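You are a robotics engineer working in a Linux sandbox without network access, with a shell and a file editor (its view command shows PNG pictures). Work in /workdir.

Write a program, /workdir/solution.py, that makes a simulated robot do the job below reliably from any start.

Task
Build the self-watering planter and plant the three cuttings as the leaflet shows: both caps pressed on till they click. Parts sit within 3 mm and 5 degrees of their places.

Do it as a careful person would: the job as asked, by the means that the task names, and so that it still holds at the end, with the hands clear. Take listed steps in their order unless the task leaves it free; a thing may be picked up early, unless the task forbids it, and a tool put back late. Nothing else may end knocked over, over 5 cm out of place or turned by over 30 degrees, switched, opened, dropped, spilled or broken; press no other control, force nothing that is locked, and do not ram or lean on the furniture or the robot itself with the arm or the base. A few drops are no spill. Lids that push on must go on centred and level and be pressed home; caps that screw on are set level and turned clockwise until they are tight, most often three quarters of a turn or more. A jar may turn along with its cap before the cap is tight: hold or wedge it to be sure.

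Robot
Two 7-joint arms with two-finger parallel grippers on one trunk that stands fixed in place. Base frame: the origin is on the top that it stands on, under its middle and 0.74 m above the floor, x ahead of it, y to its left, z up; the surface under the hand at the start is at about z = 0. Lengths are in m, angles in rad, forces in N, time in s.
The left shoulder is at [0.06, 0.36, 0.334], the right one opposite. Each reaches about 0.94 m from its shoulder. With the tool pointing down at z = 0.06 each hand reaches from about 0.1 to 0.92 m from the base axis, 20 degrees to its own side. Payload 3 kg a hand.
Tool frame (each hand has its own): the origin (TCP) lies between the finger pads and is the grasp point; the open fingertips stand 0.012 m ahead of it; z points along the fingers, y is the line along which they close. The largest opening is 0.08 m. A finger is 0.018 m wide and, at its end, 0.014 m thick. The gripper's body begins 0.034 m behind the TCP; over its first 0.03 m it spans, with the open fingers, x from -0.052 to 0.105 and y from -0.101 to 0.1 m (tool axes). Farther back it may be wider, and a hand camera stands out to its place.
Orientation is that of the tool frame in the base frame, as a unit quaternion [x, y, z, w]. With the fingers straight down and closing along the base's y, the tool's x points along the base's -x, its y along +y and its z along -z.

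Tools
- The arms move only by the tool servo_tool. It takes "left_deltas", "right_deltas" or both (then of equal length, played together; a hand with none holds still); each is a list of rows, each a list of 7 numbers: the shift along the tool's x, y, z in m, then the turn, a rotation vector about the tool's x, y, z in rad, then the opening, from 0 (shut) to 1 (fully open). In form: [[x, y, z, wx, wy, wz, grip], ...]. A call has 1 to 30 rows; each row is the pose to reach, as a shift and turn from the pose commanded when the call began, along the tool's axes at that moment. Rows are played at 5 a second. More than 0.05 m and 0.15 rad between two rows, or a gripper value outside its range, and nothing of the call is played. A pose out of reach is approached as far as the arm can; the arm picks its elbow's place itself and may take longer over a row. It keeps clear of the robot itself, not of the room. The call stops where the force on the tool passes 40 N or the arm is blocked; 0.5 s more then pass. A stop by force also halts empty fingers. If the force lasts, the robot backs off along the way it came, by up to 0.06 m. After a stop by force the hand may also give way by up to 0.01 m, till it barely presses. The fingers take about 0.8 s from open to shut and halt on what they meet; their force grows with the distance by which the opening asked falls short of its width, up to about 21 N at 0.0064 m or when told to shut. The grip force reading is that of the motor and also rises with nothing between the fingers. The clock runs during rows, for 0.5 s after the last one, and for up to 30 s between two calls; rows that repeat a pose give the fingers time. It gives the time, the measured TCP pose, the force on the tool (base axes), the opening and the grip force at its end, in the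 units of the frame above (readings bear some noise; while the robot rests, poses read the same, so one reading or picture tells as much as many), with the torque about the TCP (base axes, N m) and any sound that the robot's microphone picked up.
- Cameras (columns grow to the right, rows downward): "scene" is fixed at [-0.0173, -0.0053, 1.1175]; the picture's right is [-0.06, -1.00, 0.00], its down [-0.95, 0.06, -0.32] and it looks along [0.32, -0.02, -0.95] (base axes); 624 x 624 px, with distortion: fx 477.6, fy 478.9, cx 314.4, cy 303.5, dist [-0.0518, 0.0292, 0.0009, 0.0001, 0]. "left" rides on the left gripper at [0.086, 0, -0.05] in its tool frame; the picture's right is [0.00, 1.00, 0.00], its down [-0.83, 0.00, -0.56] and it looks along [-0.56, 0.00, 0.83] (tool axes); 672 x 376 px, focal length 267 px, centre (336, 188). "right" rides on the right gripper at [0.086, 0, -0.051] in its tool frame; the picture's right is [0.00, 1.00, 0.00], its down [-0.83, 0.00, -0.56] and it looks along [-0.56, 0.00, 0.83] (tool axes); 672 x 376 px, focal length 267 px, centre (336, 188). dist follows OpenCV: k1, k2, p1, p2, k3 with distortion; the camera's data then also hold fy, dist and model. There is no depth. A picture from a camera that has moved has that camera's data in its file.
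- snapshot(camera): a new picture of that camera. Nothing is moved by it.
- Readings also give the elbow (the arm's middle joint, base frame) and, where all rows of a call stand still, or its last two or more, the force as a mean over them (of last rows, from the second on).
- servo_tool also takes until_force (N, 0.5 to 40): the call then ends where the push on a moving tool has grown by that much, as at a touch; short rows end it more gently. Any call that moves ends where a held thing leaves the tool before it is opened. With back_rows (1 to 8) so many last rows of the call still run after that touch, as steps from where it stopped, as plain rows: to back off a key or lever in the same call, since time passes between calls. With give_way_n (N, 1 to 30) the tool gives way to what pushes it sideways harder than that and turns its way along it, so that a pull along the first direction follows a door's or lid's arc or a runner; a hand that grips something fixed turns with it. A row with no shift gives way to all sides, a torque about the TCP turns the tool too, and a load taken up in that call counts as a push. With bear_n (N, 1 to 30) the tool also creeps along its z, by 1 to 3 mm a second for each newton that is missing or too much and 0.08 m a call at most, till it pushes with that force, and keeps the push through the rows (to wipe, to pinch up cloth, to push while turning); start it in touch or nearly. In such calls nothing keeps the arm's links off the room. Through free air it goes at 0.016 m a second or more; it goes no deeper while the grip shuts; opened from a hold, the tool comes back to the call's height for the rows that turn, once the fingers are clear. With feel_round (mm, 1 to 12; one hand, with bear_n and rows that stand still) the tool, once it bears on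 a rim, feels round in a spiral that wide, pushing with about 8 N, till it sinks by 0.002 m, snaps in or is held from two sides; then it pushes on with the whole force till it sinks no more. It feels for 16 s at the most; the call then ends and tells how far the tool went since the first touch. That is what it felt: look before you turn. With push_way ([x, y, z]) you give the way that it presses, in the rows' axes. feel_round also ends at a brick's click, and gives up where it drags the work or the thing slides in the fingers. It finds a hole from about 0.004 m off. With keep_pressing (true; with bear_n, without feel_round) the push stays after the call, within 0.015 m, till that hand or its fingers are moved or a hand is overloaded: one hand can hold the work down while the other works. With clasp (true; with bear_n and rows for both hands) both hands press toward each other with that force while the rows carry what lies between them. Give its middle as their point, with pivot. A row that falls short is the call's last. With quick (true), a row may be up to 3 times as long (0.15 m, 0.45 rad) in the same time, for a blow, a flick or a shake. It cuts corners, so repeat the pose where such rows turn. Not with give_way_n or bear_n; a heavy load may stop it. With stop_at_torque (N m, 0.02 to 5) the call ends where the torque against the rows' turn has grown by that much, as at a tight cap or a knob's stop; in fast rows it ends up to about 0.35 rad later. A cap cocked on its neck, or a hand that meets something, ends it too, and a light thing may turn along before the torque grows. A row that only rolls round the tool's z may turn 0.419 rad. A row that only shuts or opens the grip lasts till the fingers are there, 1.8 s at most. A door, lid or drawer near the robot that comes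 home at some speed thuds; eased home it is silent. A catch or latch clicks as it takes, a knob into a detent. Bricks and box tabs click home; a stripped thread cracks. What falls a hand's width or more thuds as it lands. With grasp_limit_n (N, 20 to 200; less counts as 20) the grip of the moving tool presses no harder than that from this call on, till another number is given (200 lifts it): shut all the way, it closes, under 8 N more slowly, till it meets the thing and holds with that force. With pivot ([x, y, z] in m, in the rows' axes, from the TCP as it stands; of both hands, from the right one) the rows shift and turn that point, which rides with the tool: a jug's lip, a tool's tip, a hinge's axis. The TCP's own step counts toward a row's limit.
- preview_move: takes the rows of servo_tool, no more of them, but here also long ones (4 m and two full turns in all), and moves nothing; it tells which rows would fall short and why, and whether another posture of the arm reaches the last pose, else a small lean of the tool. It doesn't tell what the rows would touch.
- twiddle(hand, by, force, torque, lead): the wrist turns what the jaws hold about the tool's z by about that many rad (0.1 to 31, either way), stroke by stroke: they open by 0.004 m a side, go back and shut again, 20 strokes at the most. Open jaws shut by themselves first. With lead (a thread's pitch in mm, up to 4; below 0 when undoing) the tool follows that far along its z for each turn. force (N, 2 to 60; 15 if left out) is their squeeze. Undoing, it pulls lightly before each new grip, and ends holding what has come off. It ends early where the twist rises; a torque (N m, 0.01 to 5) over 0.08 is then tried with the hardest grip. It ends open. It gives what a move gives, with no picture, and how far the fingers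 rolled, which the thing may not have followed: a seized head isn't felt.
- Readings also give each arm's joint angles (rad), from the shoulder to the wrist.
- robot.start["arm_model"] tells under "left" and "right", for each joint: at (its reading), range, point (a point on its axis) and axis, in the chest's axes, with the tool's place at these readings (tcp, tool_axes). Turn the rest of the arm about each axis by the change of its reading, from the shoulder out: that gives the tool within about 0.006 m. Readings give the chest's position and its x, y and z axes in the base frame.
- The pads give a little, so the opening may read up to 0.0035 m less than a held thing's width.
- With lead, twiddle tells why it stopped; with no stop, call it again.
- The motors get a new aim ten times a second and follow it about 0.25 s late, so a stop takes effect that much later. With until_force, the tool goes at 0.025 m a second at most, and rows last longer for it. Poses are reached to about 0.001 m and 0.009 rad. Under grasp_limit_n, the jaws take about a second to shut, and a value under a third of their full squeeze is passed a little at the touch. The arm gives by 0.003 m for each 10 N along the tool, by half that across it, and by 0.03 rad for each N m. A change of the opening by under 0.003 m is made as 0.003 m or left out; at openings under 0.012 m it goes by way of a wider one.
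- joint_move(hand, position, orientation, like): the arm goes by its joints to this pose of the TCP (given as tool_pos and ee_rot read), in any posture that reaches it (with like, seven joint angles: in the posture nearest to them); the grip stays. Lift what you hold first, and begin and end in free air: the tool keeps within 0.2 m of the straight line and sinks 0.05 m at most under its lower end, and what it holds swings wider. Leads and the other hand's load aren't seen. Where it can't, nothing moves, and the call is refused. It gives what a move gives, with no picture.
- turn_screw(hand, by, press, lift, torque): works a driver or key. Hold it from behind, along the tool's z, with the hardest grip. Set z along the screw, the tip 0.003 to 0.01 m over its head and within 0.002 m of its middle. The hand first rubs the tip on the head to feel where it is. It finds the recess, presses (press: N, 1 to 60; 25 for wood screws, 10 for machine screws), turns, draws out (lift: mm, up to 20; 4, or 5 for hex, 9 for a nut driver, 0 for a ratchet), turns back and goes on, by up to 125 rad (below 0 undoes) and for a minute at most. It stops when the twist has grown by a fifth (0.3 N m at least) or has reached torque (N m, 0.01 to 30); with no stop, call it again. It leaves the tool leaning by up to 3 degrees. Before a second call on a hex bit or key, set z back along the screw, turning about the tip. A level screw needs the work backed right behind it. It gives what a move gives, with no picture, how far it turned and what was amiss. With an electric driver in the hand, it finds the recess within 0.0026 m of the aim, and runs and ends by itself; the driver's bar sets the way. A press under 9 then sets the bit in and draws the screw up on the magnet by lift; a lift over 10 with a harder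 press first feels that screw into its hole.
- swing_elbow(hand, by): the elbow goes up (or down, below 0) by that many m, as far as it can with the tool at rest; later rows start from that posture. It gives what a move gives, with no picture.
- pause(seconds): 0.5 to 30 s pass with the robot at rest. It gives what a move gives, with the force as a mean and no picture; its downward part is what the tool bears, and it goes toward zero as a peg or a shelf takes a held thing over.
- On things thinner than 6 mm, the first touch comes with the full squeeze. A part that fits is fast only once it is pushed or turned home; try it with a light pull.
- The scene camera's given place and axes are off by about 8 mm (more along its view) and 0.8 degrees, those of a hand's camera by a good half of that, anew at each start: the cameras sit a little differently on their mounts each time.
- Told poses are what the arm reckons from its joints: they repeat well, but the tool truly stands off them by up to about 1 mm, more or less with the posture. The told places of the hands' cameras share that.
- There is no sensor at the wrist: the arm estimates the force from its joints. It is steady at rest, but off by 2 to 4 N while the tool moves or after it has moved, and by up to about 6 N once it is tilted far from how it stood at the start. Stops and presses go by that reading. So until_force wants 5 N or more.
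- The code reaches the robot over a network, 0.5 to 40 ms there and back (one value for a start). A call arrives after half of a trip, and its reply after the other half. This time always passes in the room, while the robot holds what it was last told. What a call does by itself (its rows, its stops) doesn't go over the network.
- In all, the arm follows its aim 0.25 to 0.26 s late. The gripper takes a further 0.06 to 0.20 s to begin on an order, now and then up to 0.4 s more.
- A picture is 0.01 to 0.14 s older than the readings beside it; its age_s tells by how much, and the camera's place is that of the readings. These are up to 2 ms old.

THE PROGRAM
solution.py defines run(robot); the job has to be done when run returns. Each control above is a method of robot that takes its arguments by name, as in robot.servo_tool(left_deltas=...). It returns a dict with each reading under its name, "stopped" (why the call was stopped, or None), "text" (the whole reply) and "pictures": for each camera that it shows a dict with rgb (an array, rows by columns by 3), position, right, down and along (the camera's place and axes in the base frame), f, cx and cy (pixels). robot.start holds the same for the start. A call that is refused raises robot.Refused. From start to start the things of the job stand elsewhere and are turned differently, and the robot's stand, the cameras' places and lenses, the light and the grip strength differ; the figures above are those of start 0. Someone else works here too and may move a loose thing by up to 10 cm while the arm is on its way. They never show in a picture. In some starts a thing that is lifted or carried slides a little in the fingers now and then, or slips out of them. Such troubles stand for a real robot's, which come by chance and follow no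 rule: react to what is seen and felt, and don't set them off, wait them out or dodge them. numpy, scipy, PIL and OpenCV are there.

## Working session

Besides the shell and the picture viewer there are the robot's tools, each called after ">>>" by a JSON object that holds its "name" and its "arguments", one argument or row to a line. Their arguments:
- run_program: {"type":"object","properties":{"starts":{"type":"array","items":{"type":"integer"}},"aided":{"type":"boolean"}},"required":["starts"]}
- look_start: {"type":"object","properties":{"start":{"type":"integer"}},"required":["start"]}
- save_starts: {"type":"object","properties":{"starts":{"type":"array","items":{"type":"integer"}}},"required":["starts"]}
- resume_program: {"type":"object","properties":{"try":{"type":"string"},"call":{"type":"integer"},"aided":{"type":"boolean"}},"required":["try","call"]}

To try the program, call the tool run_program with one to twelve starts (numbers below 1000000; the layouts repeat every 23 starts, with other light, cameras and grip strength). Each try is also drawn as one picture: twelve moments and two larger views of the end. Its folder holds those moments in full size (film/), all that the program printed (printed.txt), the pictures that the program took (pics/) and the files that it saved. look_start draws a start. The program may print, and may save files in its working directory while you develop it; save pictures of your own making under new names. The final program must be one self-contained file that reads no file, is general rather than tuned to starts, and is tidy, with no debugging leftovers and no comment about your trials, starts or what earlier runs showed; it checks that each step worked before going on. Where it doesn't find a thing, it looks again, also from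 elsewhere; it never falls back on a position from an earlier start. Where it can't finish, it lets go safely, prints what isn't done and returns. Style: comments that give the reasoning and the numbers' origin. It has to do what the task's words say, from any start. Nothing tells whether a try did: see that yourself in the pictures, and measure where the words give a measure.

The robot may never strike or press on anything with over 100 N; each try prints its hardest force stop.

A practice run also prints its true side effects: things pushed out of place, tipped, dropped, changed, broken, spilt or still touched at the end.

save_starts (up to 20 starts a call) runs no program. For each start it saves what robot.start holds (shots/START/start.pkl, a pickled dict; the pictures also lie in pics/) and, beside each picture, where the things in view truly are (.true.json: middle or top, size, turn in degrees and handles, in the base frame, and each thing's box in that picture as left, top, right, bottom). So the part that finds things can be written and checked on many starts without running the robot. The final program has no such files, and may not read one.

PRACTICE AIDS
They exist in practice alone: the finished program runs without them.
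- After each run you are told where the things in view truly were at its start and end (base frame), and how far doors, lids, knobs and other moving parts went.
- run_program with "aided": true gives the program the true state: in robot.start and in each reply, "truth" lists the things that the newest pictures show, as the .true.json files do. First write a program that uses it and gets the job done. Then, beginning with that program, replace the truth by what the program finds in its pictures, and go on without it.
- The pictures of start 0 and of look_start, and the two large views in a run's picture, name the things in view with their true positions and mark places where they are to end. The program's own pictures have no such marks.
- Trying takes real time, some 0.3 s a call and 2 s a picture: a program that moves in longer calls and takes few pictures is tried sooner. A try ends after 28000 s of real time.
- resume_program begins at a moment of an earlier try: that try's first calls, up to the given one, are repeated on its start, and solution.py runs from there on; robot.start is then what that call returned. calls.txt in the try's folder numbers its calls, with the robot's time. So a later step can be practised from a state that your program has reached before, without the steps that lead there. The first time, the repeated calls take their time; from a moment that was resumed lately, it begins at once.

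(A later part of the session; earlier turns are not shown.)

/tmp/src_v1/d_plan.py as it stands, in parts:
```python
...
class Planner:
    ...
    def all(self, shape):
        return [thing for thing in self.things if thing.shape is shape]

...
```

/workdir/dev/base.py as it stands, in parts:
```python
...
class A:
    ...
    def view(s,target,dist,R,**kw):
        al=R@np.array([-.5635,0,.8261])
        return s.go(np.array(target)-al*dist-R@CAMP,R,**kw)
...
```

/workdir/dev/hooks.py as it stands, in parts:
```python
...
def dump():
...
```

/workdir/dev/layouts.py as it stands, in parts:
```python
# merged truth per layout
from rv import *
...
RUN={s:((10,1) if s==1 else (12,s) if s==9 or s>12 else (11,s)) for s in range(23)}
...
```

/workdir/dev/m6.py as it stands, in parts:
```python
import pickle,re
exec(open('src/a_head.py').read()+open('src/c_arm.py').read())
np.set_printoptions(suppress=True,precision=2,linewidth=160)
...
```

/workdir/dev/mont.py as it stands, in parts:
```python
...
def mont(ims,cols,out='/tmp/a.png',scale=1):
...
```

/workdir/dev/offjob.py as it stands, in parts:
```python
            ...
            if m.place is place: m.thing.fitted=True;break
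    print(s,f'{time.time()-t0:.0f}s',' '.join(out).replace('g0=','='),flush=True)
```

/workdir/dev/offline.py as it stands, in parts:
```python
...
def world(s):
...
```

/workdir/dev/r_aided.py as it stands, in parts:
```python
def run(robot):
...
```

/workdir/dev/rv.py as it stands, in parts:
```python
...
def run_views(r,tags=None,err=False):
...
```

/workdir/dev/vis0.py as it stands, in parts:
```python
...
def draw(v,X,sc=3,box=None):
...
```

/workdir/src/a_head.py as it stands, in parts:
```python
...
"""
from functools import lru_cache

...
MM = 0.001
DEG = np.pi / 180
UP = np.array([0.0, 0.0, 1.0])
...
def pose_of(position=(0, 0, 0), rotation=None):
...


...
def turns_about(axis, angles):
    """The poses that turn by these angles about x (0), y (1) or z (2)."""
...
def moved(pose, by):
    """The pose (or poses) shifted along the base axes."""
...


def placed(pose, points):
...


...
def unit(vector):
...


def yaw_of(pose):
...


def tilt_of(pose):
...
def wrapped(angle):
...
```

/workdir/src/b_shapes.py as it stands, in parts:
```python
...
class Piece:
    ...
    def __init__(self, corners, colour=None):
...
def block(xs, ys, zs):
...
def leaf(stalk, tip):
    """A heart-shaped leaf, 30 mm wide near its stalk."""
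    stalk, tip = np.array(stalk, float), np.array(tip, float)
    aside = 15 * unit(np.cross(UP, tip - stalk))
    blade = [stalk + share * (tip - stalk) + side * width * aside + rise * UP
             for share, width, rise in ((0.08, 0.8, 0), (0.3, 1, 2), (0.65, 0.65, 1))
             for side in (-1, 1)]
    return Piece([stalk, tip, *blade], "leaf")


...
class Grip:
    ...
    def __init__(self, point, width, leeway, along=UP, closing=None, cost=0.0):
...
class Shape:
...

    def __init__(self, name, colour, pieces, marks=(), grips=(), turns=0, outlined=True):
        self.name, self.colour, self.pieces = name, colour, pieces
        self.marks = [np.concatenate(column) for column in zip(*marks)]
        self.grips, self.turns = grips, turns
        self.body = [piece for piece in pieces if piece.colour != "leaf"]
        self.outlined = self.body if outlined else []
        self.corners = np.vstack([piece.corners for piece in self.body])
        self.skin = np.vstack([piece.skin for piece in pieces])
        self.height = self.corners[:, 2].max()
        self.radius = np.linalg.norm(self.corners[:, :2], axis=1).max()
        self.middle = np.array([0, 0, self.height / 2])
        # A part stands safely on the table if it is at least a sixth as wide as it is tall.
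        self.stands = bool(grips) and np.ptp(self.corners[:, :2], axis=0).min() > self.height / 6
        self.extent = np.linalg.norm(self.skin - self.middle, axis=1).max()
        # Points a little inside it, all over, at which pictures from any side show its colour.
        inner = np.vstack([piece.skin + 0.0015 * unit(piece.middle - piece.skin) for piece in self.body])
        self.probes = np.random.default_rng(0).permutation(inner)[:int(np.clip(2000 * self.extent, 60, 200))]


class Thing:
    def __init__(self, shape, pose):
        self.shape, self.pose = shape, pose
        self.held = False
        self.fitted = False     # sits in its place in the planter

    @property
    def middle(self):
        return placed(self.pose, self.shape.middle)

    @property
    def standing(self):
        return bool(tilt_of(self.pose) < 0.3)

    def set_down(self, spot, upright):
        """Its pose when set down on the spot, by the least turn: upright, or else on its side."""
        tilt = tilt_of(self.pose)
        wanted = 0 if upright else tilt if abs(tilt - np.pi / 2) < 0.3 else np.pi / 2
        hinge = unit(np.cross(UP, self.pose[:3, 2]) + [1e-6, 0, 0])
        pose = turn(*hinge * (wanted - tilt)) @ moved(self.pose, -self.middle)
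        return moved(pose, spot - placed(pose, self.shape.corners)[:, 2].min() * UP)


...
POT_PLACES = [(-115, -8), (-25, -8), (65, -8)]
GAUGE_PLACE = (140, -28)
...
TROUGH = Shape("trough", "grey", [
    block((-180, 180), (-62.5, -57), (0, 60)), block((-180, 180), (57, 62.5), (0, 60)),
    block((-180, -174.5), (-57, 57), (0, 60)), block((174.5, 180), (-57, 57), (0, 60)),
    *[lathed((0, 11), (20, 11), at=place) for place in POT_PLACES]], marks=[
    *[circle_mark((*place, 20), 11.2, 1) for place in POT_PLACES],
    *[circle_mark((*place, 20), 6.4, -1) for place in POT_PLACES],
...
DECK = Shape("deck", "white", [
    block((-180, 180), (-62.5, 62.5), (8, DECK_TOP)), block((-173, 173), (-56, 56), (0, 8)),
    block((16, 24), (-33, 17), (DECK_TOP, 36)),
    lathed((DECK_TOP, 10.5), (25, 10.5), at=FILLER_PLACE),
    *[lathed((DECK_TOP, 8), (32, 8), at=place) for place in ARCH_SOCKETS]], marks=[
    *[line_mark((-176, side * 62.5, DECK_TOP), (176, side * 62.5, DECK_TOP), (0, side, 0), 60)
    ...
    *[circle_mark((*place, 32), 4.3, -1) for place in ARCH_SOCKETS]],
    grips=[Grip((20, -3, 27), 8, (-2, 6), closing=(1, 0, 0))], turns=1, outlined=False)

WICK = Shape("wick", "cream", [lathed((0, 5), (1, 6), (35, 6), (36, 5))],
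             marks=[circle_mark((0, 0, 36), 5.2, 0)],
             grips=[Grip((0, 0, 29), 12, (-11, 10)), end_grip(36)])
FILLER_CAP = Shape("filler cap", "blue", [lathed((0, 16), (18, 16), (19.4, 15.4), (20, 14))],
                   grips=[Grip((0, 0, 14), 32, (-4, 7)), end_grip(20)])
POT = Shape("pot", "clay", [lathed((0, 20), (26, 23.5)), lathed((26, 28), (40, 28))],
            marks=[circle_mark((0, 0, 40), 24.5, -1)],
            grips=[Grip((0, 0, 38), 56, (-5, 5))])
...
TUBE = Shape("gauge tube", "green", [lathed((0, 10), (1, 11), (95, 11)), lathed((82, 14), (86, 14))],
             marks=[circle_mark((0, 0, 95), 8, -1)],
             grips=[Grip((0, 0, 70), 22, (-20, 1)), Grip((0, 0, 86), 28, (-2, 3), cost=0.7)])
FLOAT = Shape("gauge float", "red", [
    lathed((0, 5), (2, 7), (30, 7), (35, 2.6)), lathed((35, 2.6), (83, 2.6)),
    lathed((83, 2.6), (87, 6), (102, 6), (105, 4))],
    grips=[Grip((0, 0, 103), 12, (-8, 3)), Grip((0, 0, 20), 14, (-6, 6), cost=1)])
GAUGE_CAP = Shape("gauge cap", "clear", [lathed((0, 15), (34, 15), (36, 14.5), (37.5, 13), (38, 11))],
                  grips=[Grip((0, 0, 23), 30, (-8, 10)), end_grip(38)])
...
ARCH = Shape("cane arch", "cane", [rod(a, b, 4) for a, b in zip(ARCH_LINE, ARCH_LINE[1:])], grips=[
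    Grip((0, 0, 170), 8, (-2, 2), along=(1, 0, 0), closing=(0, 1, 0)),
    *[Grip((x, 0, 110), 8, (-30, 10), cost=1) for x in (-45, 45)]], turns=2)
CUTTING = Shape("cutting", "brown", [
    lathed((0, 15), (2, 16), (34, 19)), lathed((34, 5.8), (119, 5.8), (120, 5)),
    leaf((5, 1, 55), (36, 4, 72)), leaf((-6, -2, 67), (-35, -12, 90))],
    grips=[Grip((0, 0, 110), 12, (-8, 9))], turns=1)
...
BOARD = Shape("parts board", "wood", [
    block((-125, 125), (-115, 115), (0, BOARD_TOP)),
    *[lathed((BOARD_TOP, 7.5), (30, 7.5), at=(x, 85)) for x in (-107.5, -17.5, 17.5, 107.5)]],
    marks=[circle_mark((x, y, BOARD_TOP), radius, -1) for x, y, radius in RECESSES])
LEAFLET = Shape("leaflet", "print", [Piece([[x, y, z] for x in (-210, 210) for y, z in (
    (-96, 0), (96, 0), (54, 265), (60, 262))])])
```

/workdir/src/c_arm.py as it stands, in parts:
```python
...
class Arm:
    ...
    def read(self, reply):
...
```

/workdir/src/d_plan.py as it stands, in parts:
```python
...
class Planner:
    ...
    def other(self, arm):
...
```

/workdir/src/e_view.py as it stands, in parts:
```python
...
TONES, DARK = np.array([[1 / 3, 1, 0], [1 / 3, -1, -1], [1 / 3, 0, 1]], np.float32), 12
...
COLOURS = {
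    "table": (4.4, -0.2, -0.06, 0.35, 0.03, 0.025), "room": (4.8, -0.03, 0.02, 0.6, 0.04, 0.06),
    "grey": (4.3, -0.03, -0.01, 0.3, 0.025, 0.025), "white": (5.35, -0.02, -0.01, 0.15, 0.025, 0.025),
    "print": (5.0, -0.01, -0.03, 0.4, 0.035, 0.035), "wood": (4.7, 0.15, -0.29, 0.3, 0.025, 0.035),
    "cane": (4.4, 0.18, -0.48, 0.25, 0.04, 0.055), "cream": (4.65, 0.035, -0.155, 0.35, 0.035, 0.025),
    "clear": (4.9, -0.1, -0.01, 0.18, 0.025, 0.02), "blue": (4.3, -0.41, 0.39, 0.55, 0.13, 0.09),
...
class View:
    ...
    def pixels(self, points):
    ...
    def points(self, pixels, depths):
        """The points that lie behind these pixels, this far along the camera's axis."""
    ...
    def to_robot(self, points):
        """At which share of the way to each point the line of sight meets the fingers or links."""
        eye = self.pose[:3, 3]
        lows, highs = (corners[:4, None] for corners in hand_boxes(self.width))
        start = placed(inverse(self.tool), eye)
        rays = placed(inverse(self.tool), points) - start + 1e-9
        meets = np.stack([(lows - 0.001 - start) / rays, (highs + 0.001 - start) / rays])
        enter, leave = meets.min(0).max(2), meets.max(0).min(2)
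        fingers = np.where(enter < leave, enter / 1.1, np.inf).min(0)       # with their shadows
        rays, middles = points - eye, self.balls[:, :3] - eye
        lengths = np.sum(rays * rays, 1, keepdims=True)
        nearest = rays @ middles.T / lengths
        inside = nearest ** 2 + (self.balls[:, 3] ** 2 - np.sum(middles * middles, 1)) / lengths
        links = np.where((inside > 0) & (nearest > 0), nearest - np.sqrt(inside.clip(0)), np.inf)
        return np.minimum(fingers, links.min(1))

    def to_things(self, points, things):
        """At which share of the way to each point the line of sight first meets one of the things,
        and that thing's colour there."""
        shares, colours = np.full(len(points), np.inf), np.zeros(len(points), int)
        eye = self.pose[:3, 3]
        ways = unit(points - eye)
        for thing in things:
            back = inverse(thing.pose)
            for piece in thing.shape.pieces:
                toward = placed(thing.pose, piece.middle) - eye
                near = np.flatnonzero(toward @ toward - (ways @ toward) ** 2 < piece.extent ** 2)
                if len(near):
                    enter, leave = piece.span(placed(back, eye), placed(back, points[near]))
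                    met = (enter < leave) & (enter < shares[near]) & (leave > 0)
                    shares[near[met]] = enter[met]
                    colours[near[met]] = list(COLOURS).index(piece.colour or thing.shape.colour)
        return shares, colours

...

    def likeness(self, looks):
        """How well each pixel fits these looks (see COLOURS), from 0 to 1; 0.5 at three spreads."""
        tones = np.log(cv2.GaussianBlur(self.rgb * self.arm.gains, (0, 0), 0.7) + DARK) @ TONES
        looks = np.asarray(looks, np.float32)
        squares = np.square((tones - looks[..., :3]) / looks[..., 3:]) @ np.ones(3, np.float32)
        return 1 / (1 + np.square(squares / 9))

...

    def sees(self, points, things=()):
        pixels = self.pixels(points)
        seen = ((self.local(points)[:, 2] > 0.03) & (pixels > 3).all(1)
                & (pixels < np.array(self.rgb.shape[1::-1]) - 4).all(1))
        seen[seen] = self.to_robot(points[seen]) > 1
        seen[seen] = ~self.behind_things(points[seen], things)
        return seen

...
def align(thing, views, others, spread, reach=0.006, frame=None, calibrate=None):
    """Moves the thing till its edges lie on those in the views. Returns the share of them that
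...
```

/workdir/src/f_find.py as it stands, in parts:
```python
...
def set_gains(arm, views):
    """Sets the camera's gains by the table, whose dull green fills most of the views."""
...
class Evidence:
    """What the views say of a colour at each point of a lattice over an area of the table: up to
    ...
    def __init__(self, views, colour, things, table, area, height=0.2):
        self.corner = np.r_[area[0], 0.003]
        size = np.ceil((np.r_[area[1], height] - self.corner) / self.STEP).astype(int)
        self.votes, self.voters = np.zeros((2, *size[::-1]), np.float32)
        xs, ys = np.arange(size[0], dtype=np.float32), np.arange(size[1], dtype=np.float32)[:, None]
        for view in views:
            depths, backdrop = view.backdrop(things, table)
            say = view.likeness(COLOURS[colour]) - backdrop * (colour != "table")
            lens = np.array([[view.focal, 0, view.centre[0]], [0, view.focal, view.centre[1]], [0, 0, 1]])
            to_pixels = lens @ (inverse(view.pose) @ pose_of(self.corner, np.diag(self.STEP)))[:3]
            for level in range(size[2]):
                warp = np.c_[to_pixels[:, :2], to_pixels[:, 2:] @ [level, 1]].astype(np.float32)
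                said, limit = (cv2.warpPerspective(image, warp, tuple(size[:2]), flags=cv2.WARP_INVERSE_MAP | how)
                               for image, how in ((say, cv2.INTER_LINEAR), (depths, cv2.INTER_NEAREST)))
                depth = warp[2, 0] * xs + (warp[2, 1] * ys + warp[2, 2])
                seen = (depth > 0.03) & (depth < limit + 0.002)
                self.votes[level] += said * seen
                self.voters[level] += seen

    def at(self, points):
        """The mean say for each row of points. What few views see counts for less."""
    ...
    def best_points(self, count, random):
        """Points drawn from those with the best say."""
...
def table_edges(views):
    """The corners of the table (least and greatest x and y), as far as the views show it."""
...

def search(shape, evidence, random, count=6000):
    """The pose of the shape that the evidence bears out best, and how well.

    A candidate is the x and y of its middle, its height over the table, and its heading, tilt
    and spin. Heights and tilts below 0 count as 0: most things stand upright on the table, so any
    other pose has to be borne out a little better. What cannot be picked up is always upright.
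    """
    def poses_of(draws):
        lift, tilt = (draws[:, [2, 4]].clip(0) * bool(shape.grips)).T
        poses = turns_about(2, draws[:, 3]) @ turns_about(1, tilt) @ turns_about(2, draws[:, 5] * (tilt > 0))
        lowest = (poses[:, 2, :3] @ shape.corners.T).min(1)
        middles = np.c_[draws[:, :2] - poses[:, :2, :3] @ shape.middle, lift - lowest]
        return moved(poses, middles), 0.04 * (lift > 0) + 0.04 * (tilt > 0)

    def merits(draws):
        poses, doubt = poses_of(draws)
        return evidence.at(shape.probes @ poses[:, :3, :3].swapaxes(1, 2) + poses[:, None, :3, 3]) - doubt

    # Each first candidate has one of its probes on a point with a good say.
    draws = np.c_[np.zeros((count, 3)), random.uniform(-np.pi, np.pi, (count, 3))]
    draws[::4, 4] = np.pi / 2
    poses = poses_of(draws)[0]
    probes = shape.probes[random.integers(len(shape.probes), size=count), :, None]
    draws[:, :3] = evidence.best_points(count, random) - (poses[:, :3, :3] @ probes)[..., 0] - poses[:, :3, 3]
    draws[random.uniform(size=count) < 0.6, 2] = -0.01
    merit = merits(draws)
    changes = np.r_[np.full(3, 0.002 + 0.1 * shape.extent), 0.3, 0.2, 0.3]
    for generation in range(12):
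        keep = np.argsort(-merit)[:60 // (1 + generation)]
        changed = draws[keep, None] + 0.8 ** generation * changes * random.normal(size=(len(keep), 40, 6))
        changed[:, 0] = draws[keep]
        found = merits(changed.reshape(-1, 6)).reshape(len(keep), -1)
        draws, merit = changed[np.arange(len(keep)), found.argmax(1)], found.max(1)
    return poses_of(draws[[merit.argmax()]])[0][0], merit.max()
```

```bash
cd /workdir; export OMP_NUM_THREADS=1 OPENBLAS_NUM_THREADS=1
python3 - <<'EOF'
p='src/b_shapes.py';s=open(p).read()
s=s.replace('''    """A heart-shaped leaf, 30 mm wide near its stalk."""
    stalk, tip = np.array(stalk, float), np.array(tip, float)
    aside = 15 * unit(np.cross(UP, tip - stalk))
    blade = [stalk + share * (tip - stalk) + side * width * aside + rise * UP
             for share, width, rise in ((0.08, 0.8, 0), (0.3, 1, 2), (0.65, 0.65, 1))
             for side in (-1, 1)]''','''    """A heart-shaped leaf: at each share of its length, its half width and how its edges rise."""
    stalk, tip = np.array(stalk, float), np.array(tip, float)
    aside = unit(np.cross(UP, tip - stalk))
    blade = [stalk + share * (tip - stalk) + side * width * aside + rise * UP for side in (-1, 1)
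             for share, width, rise in ((0.03, 8, 0.5), (0.15, 13.6, 1.5), (0.33, 14.5, 2.5), (0.6, 10.5, 3))]''')
s=s.replace("leaf((5, 1, 55), (36, 4, 72)), leaf((-6, -2, 67), (-35, -12, 90))","leaf((6.5, 3, 47), (37.5, 4, 71.5)), leaf((-5.5, -4.5, 62), (-35.5, -11.3, 87.5))")
s=s.replace("self.outlined = self.body if outlined else []","self.outlined = pieces if outlined else []")
s=s.replace('''    def __init__(self, name, colour, pieces, marks=(), grips=(), turns=0, outlined=True):''','''    def __init__(self, name, colour, pieces, marks=(), grips=(), turns=0, outlined=True, holes=()):''')
s=s.replace('''        self.probes = np''','''        for x, y, radius in holes:
            inner = inner[np.linalg.norm(inner[:, :2] / MM - (x, y), axis=1) > radius]
        self.probes = np''')
s=s.replace("closing=(1, 0, 0))], turns=1, outlined=False)","closing=(1, 0, 0))], turns=1, outlined=False,\n    holes=[(*place, 27) for place in POT_PLACES] + [(*GAUGE_PLACE, 14)])")
open(p,'w').write(s)
p='src/f_find.py';s=open(p).read()
s=s.replace('''        lift, tilt = (draws[:, [2, 4]].clip(0) * bool(shape.grips)).T''','''        lift, tilt = draws[:, [2, 4]].clip(0, [0.2, 0.3 if shape is DECK else np.pi]).T * bool(shape.grips)''')
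s+='''

def settle(thing, views, others):
    """Fits a thing that is roughly found to its edges. Returns the share of them that is there."""
    free = bool(thing.shape.grips)
    for reach in (0.01, 0.005) if thing.shape.extent > 0.15 else (0.005,):
        spin = reach / max(thing.shape.extent, 0.02)
        align(thing, views, others, np.r_[reach, reach, free * np.array([0.003, 0.05, 0.05]), spin], reach)
    # What is nearly upright, or nearly on the table, is taken to be so.
    if tilt_of(thing.pose) < 0.15:
        thing.pose = moved(thing.set_down(thing.middle * [1, 1, 0], True), thing.bottom * UP)
    on_table = thing.bottom < 0.0025
    thing.pose = moved(thing.pose, -thing.bottom * on_table * UP)
    spread = [0.002, 0.002, 0.002 * (not on_table), 0, 0, 0.05 * (thing.shape.turns or not thing.standing)]
    return align(thing, views, others, spread, 0.003)[0]


def find(shape, views, things, table, area, random):
    """A thing of this shape that the views show in the area and that is not among the things on
    the map; or None."""
    evidence = Evidence(views, shape.colour, things, table, area, max(shape.height, 0.15))
    pose, merit = search(shape, evidence, random)
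    find.log = [merit]  # DEV
    if merit < 0.25:
        return None
    # Colour alone does not tell one end from the other.
    about_middle = [moved(twist, shape.middle) @ pose_of(-shape.middle) for twist in (
        turns_about(2, np.arange(4) * np.pi / 2) if shape is BOARD else
        turns_about(2, [0, np.pi]) if shape.extent > 0.15 else turns_about(0, [0, np.pi]))]
    twins = [Thing(shape, pose @ twist) for twist in about_middle]
    if shape is CUTTING:
        leaves = Evidence(views, "leaf", things, table, twins[0].middle[:2] + [[-0.08], [0.08]])
        blades = np.vstack([piece.skin for piece in shape.pieces if piece.colour == "leaf"])
        for twin in twins:
            spun = twin.pose @ turns_about(2, np.arange(90) * 4 * DEG)
            twin.pose = spun[leaves.at(blades @ spun[:, :3, :3].swapaxes(1, 2) + spun[:, None, :3, 3]).argmax()]
    supports = [settle(twin, views, things) + 0.2 * twin.pose[2, 2] for twin in twins]
    find.log += supports  # DEV
    return twins[np.argmax(supports)]
'''
open(p,'w').write(s)
p='src/b_shapes.py';s=open(p).read()
s=s.replace('''    @property
    def standing(self):''','''    @property
    def bottom(self):
        return placed(self.pose, self.shape.corners)[:, 2].min()

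    @property
    def standing(self):''')
open(p,'w').write(s)
EOF
cat > dev/t_find.py <<'EOF'
from offline import *
def rep(t,P,log):
    if t is None: return f'NONE({log[0]:.2f})'
    u=min(P.all(t.shape),key=lambda u:np.linalg.norm(u.middle-t.middle));d=(t.middle-u.middle)/MM;ax=np.arccos(np.clip(t.pose[:3,2]@u.pose[:3,2],-1,1))/DEG
    if t.shape is WICK: ax=min(ax,180-ax)
    y=wrapped((yaw_of(t.pose)-yaw_of(u.pose))*t.shape.turns)/max(t.shape.turns,1)/DEG if t.shape.turns else wrapped(yaw_of(t.pose)-yaw_of(u.pose))/DEG*(not t.shape.grips)
    bad=np.abs(d).max()>(3 if t.shape is not LEAFLET else 12) or ax>5 or abs(y)>3 or log[0]<.35
    ST.setdefault(t.shape.name,[]).append([*d,ax,y,log[0],max(log[1:])])
    return f"{t.shape.name}{(u.middle/MM).round()} d{d.round(1)} ax{ax:.0f} y{y:.1f} {np.round(log,2)}" if bad else None
ST={}
for s in map(int,sys.argv[1:]):
    V,A,_=run_views(RUN[s]);P=world(s);T=P.things;t0=time.time();rnd=np.random.default_rng(0);out=[]
    S=[v for v in V if v.tag=='survey']
    for a in A.values(): set_gains(a,[v for v in S if v.arm is a])
    tb=table_edges(S);tb[0,0]=-.03;known=[]
    tr=find(TROUGH,S,[],tb,tb,rnd);l0=find.log
    for a in A.values():
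        for reach in(.008,.003): r=align(tr,[v for v in V if v.arm is a and v.tag=='calib'],[],[.003,.003,0,0,0,.02],reach,calibrate=a)
        if r[0]<.7: out.append(f'calib {r}')
    known=[tr];out.append(rep(tr,P,l0))
    for sh in(LEAFLET,BOARD,DECK,ARCH,ARCH,POT,POT,POT,TUBE,FLOAT,FILLER_CAP,CUTTING,CUTTING,CUTTING,WICK,WICK,WICK,GAUGE_CAP):
        t=find(sh,V,known,tb,tb,rnd);r=rep(t,P,find.log);out.append(r and (sh.name+' '+r if t is None else r))
        if t: known.append(t)
    if os.environ.get('GHOST'): out.append(str({sh.name[-5:]:round(search(sh,Evidence(V,sh.colour,known,tb,tb,.18),rnd)[1],2) for sh in(ARCH,POT,TUBE,FLOAT,FILLER_CAP,CUTTING,WICK,GAUGE_CAP)}))
    print(s,f'{time.time()-t0:.0f}s','\n   '.join(filter(None,out)),flush=True)
pickle.dump(ST,open(f'/tmp/st{sys.argv[1]}.pkl','wb'))
EOF
(GHOST=1 ./py dev/t_find.py 0 1 12 > /tmp/s1.txt 2>&1 &  GHOST=1 ./py dev/t_find.py 21 22 9 > /tmp/s2.txt 2>&1; wait); cat /tmp/s1.txt /tmp/s2.txt
```

```text
0 84s leaflet[650.  -8. 132.] d[21.3 -2.3  0. ] ax0 y-0.5 [0.7  0.68 0.73]
   cutting[ 581. -320.   60.] d[3.1 0.4 0. ] ax0 y1.3 [0.54 0.99 0.1 ]
   gauge cap[397. 520.  15.] d[ 3.3 -2.1  4. ] ax90 y-0.0 [0.52 0.63 0.18]
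   {' arch': np.float64(0.01), 'pot': np.float64(0.1), ' tube': np.float64(0.08), 'float': np.float64(0.11), 'r cap': np.float64(0.16), 'tting': np.float64(0.34), 'wick': np.float64(0.23), 'e cap': np.float64(0.32)}
1 86s cutting[ 282. -336.   60.] d[-3.1  0.5  0. ] ax0 y-1.4 [0.5  1.02 0.13]
   gauge cap[113. 641.  15.] d[9.1 1.2 4. ] ax90 y-0.0 [0.59 0.65 0.27]
   {' arch': np.float64(0.06), 'pot': np.float64(0.1), ' tube': np.float64(0.08), 'float': np.float64(0.1), 'r cap': np.float64(0.13), 'tting': np.float64(0.32), 'wick': np.float64(0.27), 'e cap': np.float64(0.36)}
12 90s leaflet[665. -30. 132.] d[-27.2  14.6   0. ] ax0 y2.2 [0.74 0.55 0.76]
   wick[ 256. -195.   17.] d[1.3 1.7 1. ] ax40 y-0.0 [0.55 0.75 0.28]
   gauge cap[188. 124.  15.] d[ 0.7 -1.5  0.1] ax179 y0.0 [0.6  0.87 0.88]
   {' arch': np.float64(-0.04), 'pot': np.float64(0.09), ' tube': np.float64(0.03), 'float': np.float64(0.07), 'r cap': np.float64(0.15), 'tting': np.float64(0.37), 'wick': np.float64(0.34), 'e cap': np.float64(0.34)}
21 93s gauge cap[280. 391.  15.] d[  33.8 -513.7    4. ] ax90 y0.0 [0.42 0.38 0.01]
   {' arch': np.float64(0.03), 'pot': np.float64(0.09), ' tube': np.float64(0.06), 'float': np.float64(0.11), 'r cap': np.float64(0.13), 'tting': np.float64(0.27), 'wick': np.float64(0.24), 'e cap': np.float64(0.4)}
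22 88s leaflet[665. 170. 132.] d[-47.5  28.4   0. ] ax0 y0.1 [0.76 0.64 0.79]
   wick[330. -70.  23.] d[ 0.2 -0.1 -0.6] ax0 y0.0 [0.29 1.05 0.71]
   gauge cap[318. 724.  15.] d[-2.  -2.8  4. ] ax90 y-0.0 [0.57 0.66 0.26]
   {' arch': np.float64(0.04), 'pot': np.float64(0.1), ' tube': np.float64(0.03), 'float': np.float64(0.13), 'r cap': np.float64(0.22), 'tting': np.float64(0.29), 'wick': np.float64(0.29), 'e cap': np.float64(0.32)}
9 89s calib (np.float64(0.33029045643153526), 1205)
   filler cap[201. 336.  10.] d[ 1.1 -9.7  8.7] ax64 y0.0 [0.69 0.65 0.46]
   cutting[   4. -564.   60.] d[ 15.7  12.9 -23.1] ax68 y-136.5 [0.47 0.37 0.37]
   wick[ 101. -242.   18.] d[-3.9 -4.5  0.7] ax18 y-0.0 [0.38 0.7  0.3 ]
   wick[ 74. -91.  18.] d[-0.6 -1.3  0. ] ax0 y0.0 [0.31 0.8  0.25]
   gauge cap[282. 336.  15.] d[-0.8 -4.2  4. ] ax90 y-0.0 [0.53 0.63 0.26]
   {' arch': np.float64(0.09), 'pot': np.float64(0.14), ' tube': np.float64(0.0), 'float': np.float64(0.08), 'r cap': np.float64(0.26), 'tting': np.float64(0.3), 'wick': np.float64(0.18), 'e cap': np.float64(0.3)}
```

```bash
cd /workdir; export OMP_NUM_THREADS=1 OPENBLAS_NUM_THREADS=1
cat > dev/t_ghost.py <<'EOF'
from offline import *
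import cProfile,pstats
def cal(s):
    V,A,_=run_views(RUN[s]);P=world(s);T=P.things;tr=P.all(TROUGH)[0]
    for a in A.values():
        set_gains(a,[v for v in V if v.arm is a and v.tag=='survey'])
        for reach in(.008,.003): r=align(tr,[v for v in V if v.arm is a and v.tag=='calib'],[t for t in T if t is not tr],[.003,.003,0,0,0,.02],reach,calibrate=a)
    return V,A,P
if __name__=='__main__':
  ims=[]
  for s in map(int,sys.argv[1:]):
    V,A,P=cal(s);tb=P.table.copy();tb[0,0]=-.03;tb[1,1]-=.015
    for sh in(GAUGE_CAP,WICK,CUTTING):
        E=Evidence(V,sh.colour,[t for t in P.things if t.shape is not sh],tb,tb,.15);a=(E.votes/(E.voters+1))[1:6].max(0)
        a=cv2.cvtColor((a.clip(0,.7)/.7*255).astype(np.uint8),cv2.COLOR_GRAY2BGR)
        for t in P.all(sh): cv2.circle(a,tuple(((t.middle[:2]-tb[0])/.003).astype(int).tolist()),12,(0,0,255))
        ims.append(cv2.resize(np.ascontiguousarray(a.transpose(1,0,2)[::-1,::-1]),None,fx=1.4,fy=1.4))
  mont(ims,3)
  cProfile.run("Evidence(V,sh.colour,P.things,tb,tb,.15)",'/tmp/prof');pstats.Stats('/tmp/prof').sort_stats('tottime').print_stats(7)
EOF
./py dev/t_ghost.py 21 22 12 | cut -c1-150
```

```text
(1131, 1815, 3)
Mon Dec 28 00:03:18 2026    /tmp/prof

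         56476 function calls in 2.137 seconds

   Ordered by: internal time
   List reduced from 94 to 7 due to restriction <7>

   ncalls  tottime  percall  cumtime  percall filename:lineno(function)
     1000    0.862    0.001    0.862    0.001 {warpPerspective}
       20    0.232    0.012    0.434    0.022 /workdir/src/e_view.py:56(to_robot)
     1924    0.226    0.000    0.226    0.000 {method 'reduce' of 'numpy.ufunc' objects}
       40    0.224    0.006    0.278    0.007 /workdir/src/e_view.py:93(likeness)
        1    0.221    0.221    2.136    2.136 /workdir/src/f_find.py:21(__init__)
       20    0.070    0.004    0.226    0.011 /workdir/src/e_view.py:72(to_things)
      862    0.053    0.000    0.104    0.000 /workdir/src/b_shapes.py:29(span)
```

View /tmp/a.png

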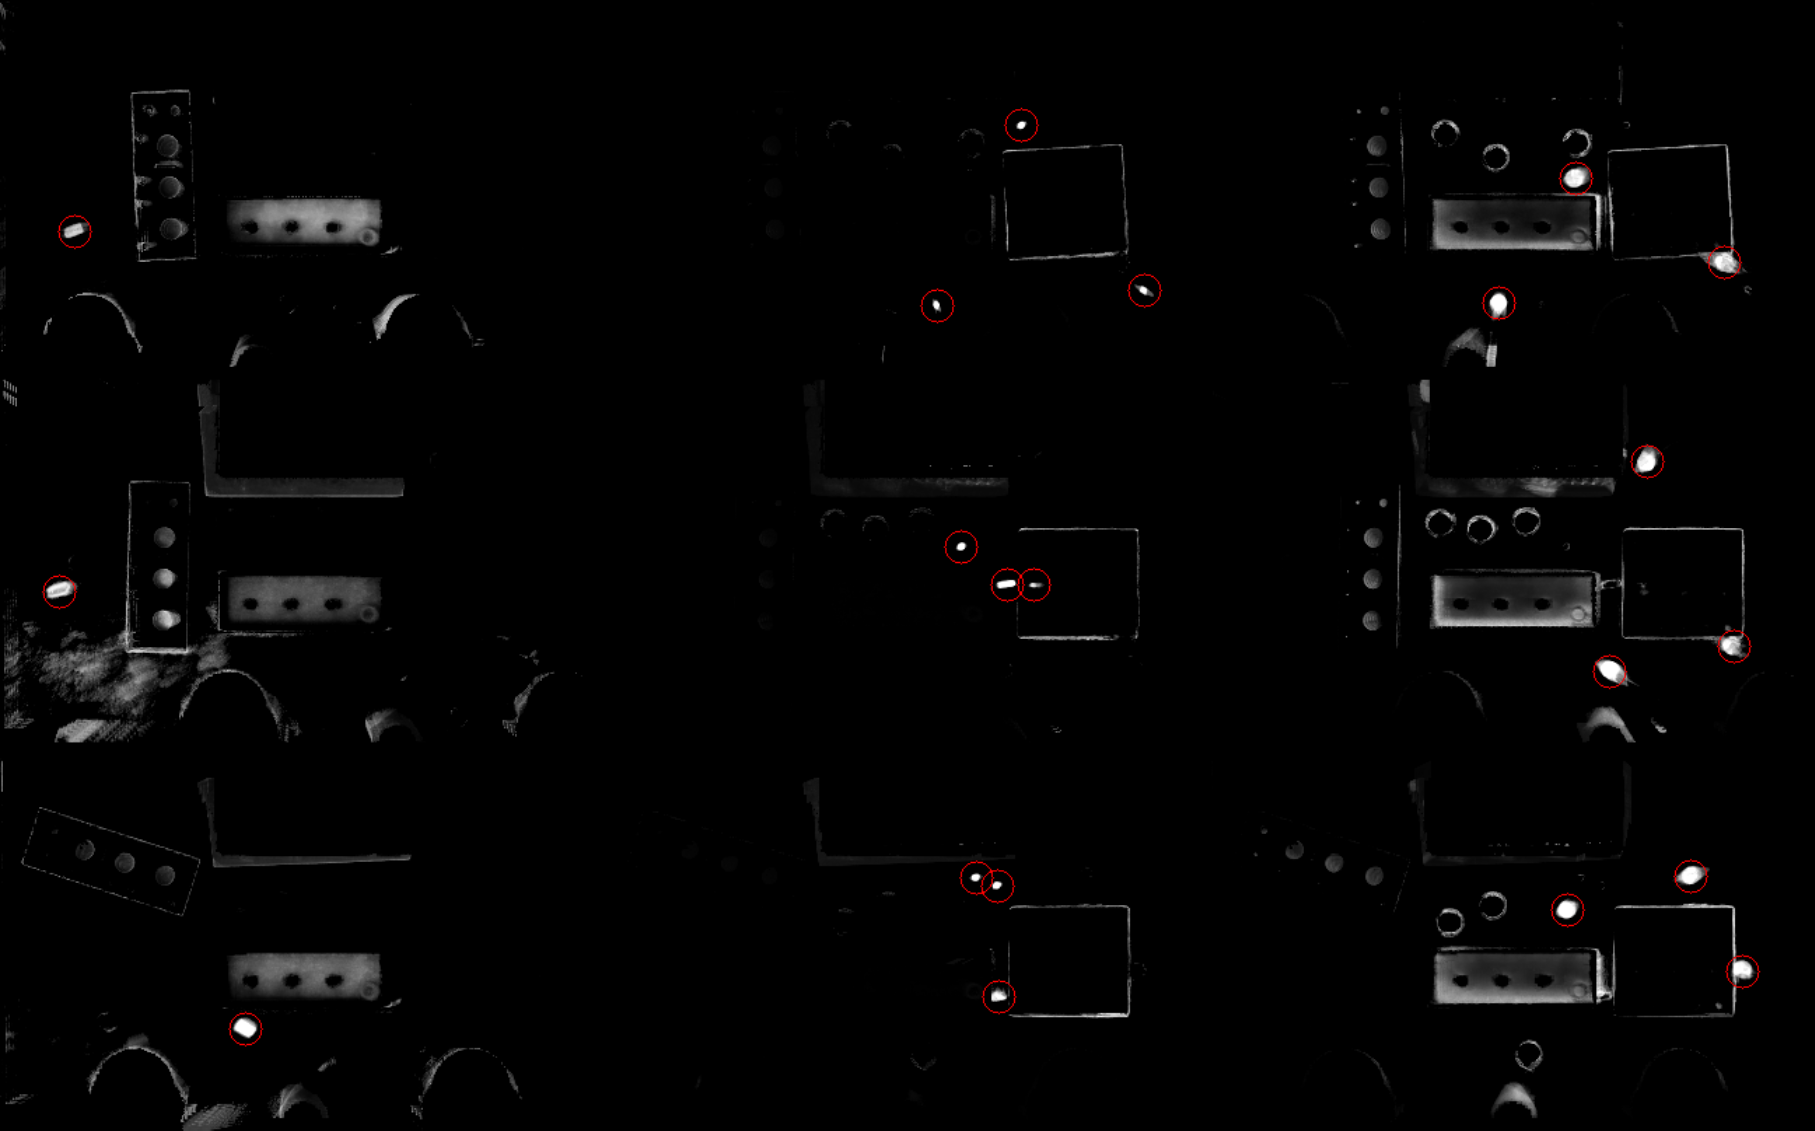

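```bash
cd /workdir; export OMP_NUM_THREADS=1 OPENBLAS_NUM_THREADS=1
python3 - <<'EOF'
p='src/b_shapes.py';s=open(p).read()
s=s.replace('''    block((-180, 180), (-62.5, -57), (0, 60)), block((-180, 180), (57, 62.5), (0, 60)),
''','''    block((-175, 175), (-57, 57), (0, 5)),
    block((-180, 180), (-62.5, -57), (0, 60)), block((-180, 180), (57, 62.5), (0, 60)),
''')
open(p,'w').write(s)
p='src/e_view.py';s=open(p).read()
a=s.index('    def likeness(');b=s.index('    def sees(')
s=s[:a]+'''    @cached_property
    def tones(self):
        return np.log(cv2.GaussianBlur(self.rgb * self.arm.gains, (0, 0), 0.7) + DARK) @ TONES

    def likeness(self, colour):
        """How well each pixel fits the colour, from 0 to 1; 0.5 at three spreads off."""
        means, spreads = np.array(COLOURS[colour]).reshape(2, 3)
        off = cv2.transform(self.tones, np.c_[np.diag(1 / spreads), -means / spreads])
        return 1 / (1 + np.square(cv2.transform(off * off, np.full((1, 3), 1 / 9))))

    def backdrop(self, things, table):
        """What the picture would show if there were only these things on the table: the depth at
        each pixel, and how well the pixel fits a colour that would be there or just beside it."""
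        height, width = self.rgb.shape[:2]
        rows, columns = np.mgrid[1.5:height:4, 1.5:width:4]
        eye = self.pose[:3, 3]
        ends = self.points(np.c_[columns.ravel(), rows.ravel()], 1.0)
        floor = eye[2] / np.maximum(eye[2] - ends[:, 2], 0.01)
        spots = (eye + floor[:, None] * (ends - eye))[:, :2]
        depths, colours = self.to_things(ends, things + [self.held] * bool(self.held))
        colours[depths == np.inf] = "room"
        colours[(depths == np.inf) & ((spots > table[0]) & (spots < table[1])).all(1)] = "table"
        robot = self.to_robot(ends)
        colours[robot < np.minimum(depths, floor)] = "room"

        def enlarged(values, widen=1):
            image = cv2.dilate(values.reshape(rows.shape).astype(np.float32), np.ones((widen, widen)))
            return cv2.resize(image, (width, height), interpolation=cv2.INTER_NEAREST)

        fits = [self.likeness(colour) * enlarged(colours == colour, 3) for colour in set(colours)]
        return enlarged(np.minimum.reduce([depths, floor, robot])), np.max(fits, 0)

'''+s[b:]
s=s.replace("np.full(len(points), np.inf), np.zeros(len(points), int)","np.full(len(points), np.inf), np.full(len(points), None)")
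s=s.replace("list(COLOURS).index(piece.colour or thing.shape.colour)","piece.colour or thing.shape.colour")
s=s.replace('''        rays, middles = points - eye, self.balls[:, :3] - eye
        lengths = np.sum(rays * rays, 1, keepdims=True)
        nearest = rays @ middles.T / lengths
        inside = nearest ** 2 + (self.balls[:, 3] ** 2 - np.sum(middles * middles, 1)) / lengths
        links = np.where((inside > 0) & (nearest > 0), nearest - np.sqrt(inside.clip(0)), np.inf)
        return np.minimum(fingers, links.min(1))''','''        middles = self.balls[:, :3] - eye
        nearest = unit(points - eye) @ middles.T
        inside = nearest ** 2 - (np.sum(middles * middles, 1) - self.balls[:, 3] ** 2)
        k, ball = np.nonzero((inside > 0) & (nearest > 0))
        reach = nearest[k, ball] - np.sqrt(inside[k, ball])
        np.minimum.at(shares, k, reach / np.linalg.norm(points[k] - eye, axis=1))
        return shares''').replace("fingers = np.where(enter < leave, enter / 1.1, np.inf).min(0)       # with their shadows","shares = np.where(enter < leave, enter / 1.1, np.inf).min(0)        # with their shadows")
open(p,'w').write(s)
p='src/a_head.py';s=open(p).read()
s=s.replace("from functools import lru_cache","from functools import cached_property, lru_cache")
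open(p,'w').write(s)
p='src/f_find.py';s=open(p).read()
s=s.replace('''            say = view.likeness(COLOURS[colour]) - backdrop * (colour != "table")
''','''            layers = np.dstack([view.likeness(colour) - backdrop * (colour != "table"), depths + 0.002])
''')
a=s.index("                said, limit = (");b=s.index("                self.votes[level]")
s=s[:a]+'''                said, limit = cv2.split(cv2.warpPerspective(
                    layers, warp, tuple(size[:2]), flags=cv2.WARP_INVERSE_MAP | cv2.INTER_NEAREST))
                depth = warp[2, 0] * xs + (warp[2, 1] * ys + warp[2, 2])
                seen = (depth > 0.03) & (depth < limit)
'''+s[b:]
a=s.index("def search(");b=s.index("def settle(")
s=s[:a]+'''def search(shape, evidence, random, count=6000):
    """The poses of the shape that the evidence bears out best, and how well each.

    A candidate is the x and y of its middle, its height over the table, and its heading, tilt
    and spin. Heights and tilts below 0 count as 0: most things stand upright on the table, so any
    other pose has to be borne out a little better. What is not picked up is always upright, and
    the leaflet faces the robot.
    """
    def poses_of(draws):
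        lift, tilt = draws[:, [2, 4]].clip(0, [0.2, 0.3 if shape is DECK else np.pi]).T * bool(shape.grips)
        heading = 0.7 * np.sin(draws[:, 3]) - np.pi / 2 if shape is LEAFLET else draws[:, 3]
        poses = turns_about(2, heading) @ turns_about(1, tilt) @ turns_about(2, draws[:, 5] * (tilt > 0))
        lowest = (poses[:, 2, :3] @ shape.corners.T).min(1)
        return moved(poses, np.c_[draws[:, :2] - poses[:, :2, :3] @ shape.middle, lift - lowest])

    def merits(draws):
        poses = poses_of(draws)
        return (evidence.at(shape.probes @ poses[:, :3, :3].swapaxes(1, 2) + poses[:, None, :3, 3])
                - 0.04 * (draws[:, [2, 4]] > 0).sum(1))

    # Each first candidate has one of its probes on a point with a good say.
    draws = np.c_[np.zeros((count, 3)), random.uniform(-np.pi, np.pi, (count, 3))]
    draws[::4, 4] = np.pi / 2
    poses = poses_of(draws)
    probes = shape.probes[random.integers(len(shape.probes), size=count), :, None]
    draws[:, :3] = evidence.best_points(count, random) - (poses[:, :3, :3] @ probes)[..., 0] - poses[:, :3, 3]
    draws[random.uniform(size=count) < 0.6, 2] = -0.01
    merit = merits(draws)
    changes = np.r_[np.full(3, 0.002 + 0.1 * shape.extent), 0.3, 0.2, 0.3]
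    for generation in range(12):
        # Of those at about the same spot, the best few of each tilt stay, so that rivals live on.
        keep, crowd = [], max(4 - generation // 2, 1)
        for k in np.argsort(-merit):
            alike = ((np.linalg.norm(draws[keep, :2] - draws[k, :2], axis=1) < shape.extent)
                     & (np.abs(draws[keep, 4].clip(0) - max(draws[k, 4], 0)) < 0.5))
            keep += [k] * bool(alike.sum() < crowd)
            if len(keep) >= 8 * crowd:
                break
        changed = draws[keep, None] + 0.8 ** generation * changes * random.normal(size=(len(keep), 50, 6))
        changed[:, 0] = draws[keep]
        if generation < 4 or generation % 4 < 3:
            changed[:, 1:, 4] = np.where(draws[keep, 4:5] > 0, changed[:, 1:, 4], -1)
        found = merits(changed.reshape(-1, 6)).reshape(len(keep), -1)
        draws, merit = changed[np.arange(len(keep)), found.argmax(1)], found.max(1)
    best = [k for k in np.argsort(-merit)[:5] if merit[k] > max(merit.max() - 0.15, 0.2)]
    return zip(poses_of(draws)[best], merit[best])


'''+s[b:]
s=s.replace('''        if generation < 4 or generation % 4 < 3:
            changed[:, 1:, 4] = np.where(draws[keep, 4:5] > 0, changed[:, 1:, 4], -1)
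''','''        changed[draws[keep, 4] <= 0, :, 4] = 0
''')
s=s.replace("draws[::4, 4] = np.pi / 2","draws[::4, 4] = np.pi / 2\n    draws[:, 4] *= bool(shape.grips) and shape is not DECK")
a=s.index("def find(")
s=s[:a]+'''def twins_of(shape, pose):
    """The poses that colour alone does not tell from this one."""
    twists = (turns_about(2, np.arange(4) * np.pi / 2) if shape is BOARD else
              turns_about(2, [0, np.pi]) if shape in (TROUGH, DECK) else
              turns_about(0, [0] if shape in (LEAFLET, ARCH, CUTTING) else [0, np.pi]))
    return pose @ moved(twists, shape.middle) @ pose_of(-shape.middle)


def spin_by_leaves(cutting, views, others, table):
    leaves = Evidence(views, "leaf", others, table, cutting.middle[:2] + [[-0.08], [0.08]])
    blades = np.vstack([piece.skin for piece in CUTTING.pieces if piece.colour == "leaf"])
    spun = cutting.pose @ turns_about(2, np.arange(90) * 4 * DEG)
    cutting.pose = spun[leaves.at(blades @ spun[:, :3, :3].swapaxes(1, 2) + spun[:, None, :3, 3]).argmax()]


def find(shape, views, things, table, area, random):
    """A thing of this shape that the views show in the area and that is not among the things on
    the map; or None. Both its colour and its edges have to be there."""
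    evidence = Evidence(views, shape.colour, things, table, area, max(shape.height, 0.15))
    best, best_merit = None, 0.8
    find.log = []  # DEV
    for pose, merit in search(shape, evidence, random):
        for twin in twins_of(shape, pose):
            thing = Thing(shape, twin)
            if shape is CUTTING:
                spin_by_leaves(thing, views, things, table)
            # A thing is rather upright than on its side, and rather so than upside down.
            whole = merit + settle(thing, views, things) + 0.05 * thing.pose[2, 2]
            find.log.append((whole, merit, *thing.middle / MM, tilt_of(thing.pose) / DEG))  # DEV
            if whole > best_merit:
                best, best_merit = thing, whole
    return best
'''
open(p,'w').write(s)
p='dev/t_find.py';s=open(p).read()
s=s.replace("def rep(t,P,log):\n    if t is None: return f'NONE({log[0]:.2f})'","def rep(t,P,log):\n    log=sorted(log,reverse=True);L=' '.join('%.2f/%.2f@%d,%d,%d/%d'%l for l in log[:3])\n    if t is None: return f'NONE {L}'")
s=s.replace("or log[0]<.35","or log[0][0]<1.05").replace("log[0],max(log[1:])])","*log[0][:2]])").replace("{np.round(log,2)}","{L}")
s=s.replace("out.append(str({sh.name[-5:]:round(search(sh,Evidence(V,sh.colour,known,tb,tb,.18),rnd)[1],2) for sh in(ARCH,POT,TUBE,FLOAT,FILLER_CAP,CUTTING,WICK,GAUGE_CAP)}))","out.append('ghosts '+' '.join('%.2f/%.2f@%d,%d,%d/%d'%max(find.log) if [find(sh,V,known,tb,tb,rnd)] and find.log else '-' for sh in(FILLER_CAP,CUTTING,WICK,GAUGE_CAP)))")
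s=s.replace("(3 if t.shape is not LEAFLET else 12)","(4 if t.shape is not LEAFLET else 12)")
open(p,'w').write(s)
EOF
(GHOST=1 ./py dev/t_find.py 0 1 12 > /tmp/s1.txt 2>&1 &  GHOST=1 ./py dev/t_find.py 21 22 9 > /tmp/s2.txt 2>&1; wait); cat /tmp/s1.txt /tmp/s2.txt
```

```text
0 94s gauge cap[397. 520.  15.] d[ 1.4 -1.   0. ] ax179 y-0.0 1.18/0.53@398,518,15/90 1.15/0.53@397,520,15/89 1.03/0.51@399,521,23/52
   ghosts - - - 0.51/0.26@3,174,21/11
1 102s gauge cap[113. 641.  15.] d[ 6.1 -5.9  9. ] ax64 y0.0 1.14/0.54@119,635,24/45 1.08/0.54@117,634,22/134 1.06/0.56@123,637,21/8
   ghosts - - 1.20/0.20@220,-95,6/91 0.76/0.23@399,660,19/0
12 99s leaflet[665. -30. 132.] d[-26.3  14.    0. ] ax0 y1.4 1.28/0.70@638,-16,132/0
   wick[ 256. -195.   17.] d[ 0.9 -3.7  1.7] ax29 y-0.0 1.22/0.55@256,-198,18/18 1.16/0.55@256,-198,18/161 1.10/0.54@256,-188,18/19
   gauge cap[188. 124.  15.] d[ 0.7 -1.5  0.1] ax179 y-0.0 1.47/0.59@188,122,15/89 1.46/0.59@189,123,15/89 0.92/0.57@187,120,19/0
   ghosts - - 1.29/0.28@218,-406,8/80 -
21 106s gauge cap[280. 391.  15.] d[ 3.8 -0.6  4. ] ax90 y-0.0 0.88/0.33@283,390,19/0 0.88/0.29@282,391,16/95 0.85/0.29@283,390,16/85
   ghosts - - - -
22 108s leaflet[665. 170. 132.] d[-28.3  32.2   0. ] ax0 y-18.1 1.04/0.66@636,202,132/0
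   wick[330. -70.  23.] d[100.3  18.6 -16.9] ax90 y-0.0 1.22/0.22@430,-51,6/89 1.22/0.22@430,-51,6/90 1.20/0.30@330,-70,22/0
   gauge cap[318. 724.  15.] d[-1.6 -3.   4. ] ax90 y-0.0 1.12/0.58@316,721,19/0 1.10/0.54@316,721,19/0 1.03/0.52@318,722,17/82
   ghosts - - 1.22/0.22@430,-51,6/90 0.81/0.26@11,692,23/49
9 106s calib (np.float64(0.33029045643153526), 1205)
   cane arch[ 365. -507.   92.] d[-0.6 -2.6  0.5] ax0 y0.0 1.03/0.40@364,-509,92/0 1.01/0.41@364,-382,91/0 0.73/0.26@364,-509,87/179
   cane arch[ 365. -382.   92.] d[-0.4 -0.6 -0.2] ax0 y-1.7 0.95/0.35@364,-382,91/0 0.67/0.23@364,-382,87/179
   filler cap[201. 336.  10.] d[  0.9 -11.5   0. ] ax0 y-0.0 1.29/0.65@201,324,10/0 1.28/0.66@202,327,16/0 1.23/0.65@202,323,10/179
   cutting[   4. -564.   60.] d[ -3.2 -15.6   0. ] ax0 y-101.4 1.03/0.27@0,-579,60/0 0.75/0.34@26,-549,35/121 0.72/0.37@18,-557,35/69
   wick[ 74. -91.  18.] d[-0.6 -1.3  0. ] ax0 y-0.0 0.98/0.34@73,-92,18/0 0.97/0.32@73,-92,18/0 0.90/0.36@97,-246,18/17
   wick[ 101. -242.   18.] d[-4.  -4.6  0.6] ax20 y-0.0 0.88/0.36@97,-246,18/19 0.87/0.36@97,-246,18/19 0.81/0.36@97,-246,18/158
   gauge cap[282. 336.  15.] d[-2.1 -3.6  1.7] ax172 y0.0 1.08/0.49@279,332,16/84 1.04/0.49@278,334,16/95 1.03/0.53@281,331,19/0
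   ghosts - - - -
```

```bash
cd /workdir; export OMP_NUM_THREADS=1 OPENBLAS_NUM_THREADS=1
cat > dev/crops.py <<'EOF'
# ./py dev/crops.py s,x,y ... : nearest views of that thing with truth overlay (top) and raw (bottom)
from t_ghost import *
ims=[];N=int(os.environ.get('N',8))
for a in sys.argv[1:]:
    s,x,y=map(int,a.split(','));V,A,P=cal(s);t=min(P.things,key=lambda t:np.linalg.norm(t.middle[:2]-np.array([x,y])*MM));O=[o for o in P.things if o is not t]
    W=sorted((v for v in V if v.sees(placed(t.pose,t.shape.probes),O).mean()>.3),key=lambda v:np.linalg.norm(v.pose[:3,3]-t.middle))[:N];row=[]
    for v in W:
        m=v.pixels(t.middle).astype(int);r=max(20,int(t.shape.extent*1000));im=draw(v,[t] if os.environ.get('OV') else [],5,None,O);im=cv2.copyMakeBorder(im,r*5,r*5,r*5,r*5,0)
        row.append(cv2.resize(im[m[1]*5:(m[1]+2*r)*5,m[0]*5:(m[0]+2*r)*5],(200,200),interpolation=cv2.INTER_AREA))
    ims+=row+[np.zeros((200,200,3),np.uint8)]*(N-len(row))
mont(ims,N)
EOF
./py dev/crops.py 22,330,-70 12,256,-195 1,113,641 21,280,391 22,318,724 0,397,520 9,4,-564
```

```text
(1400, 1600, 3)
```

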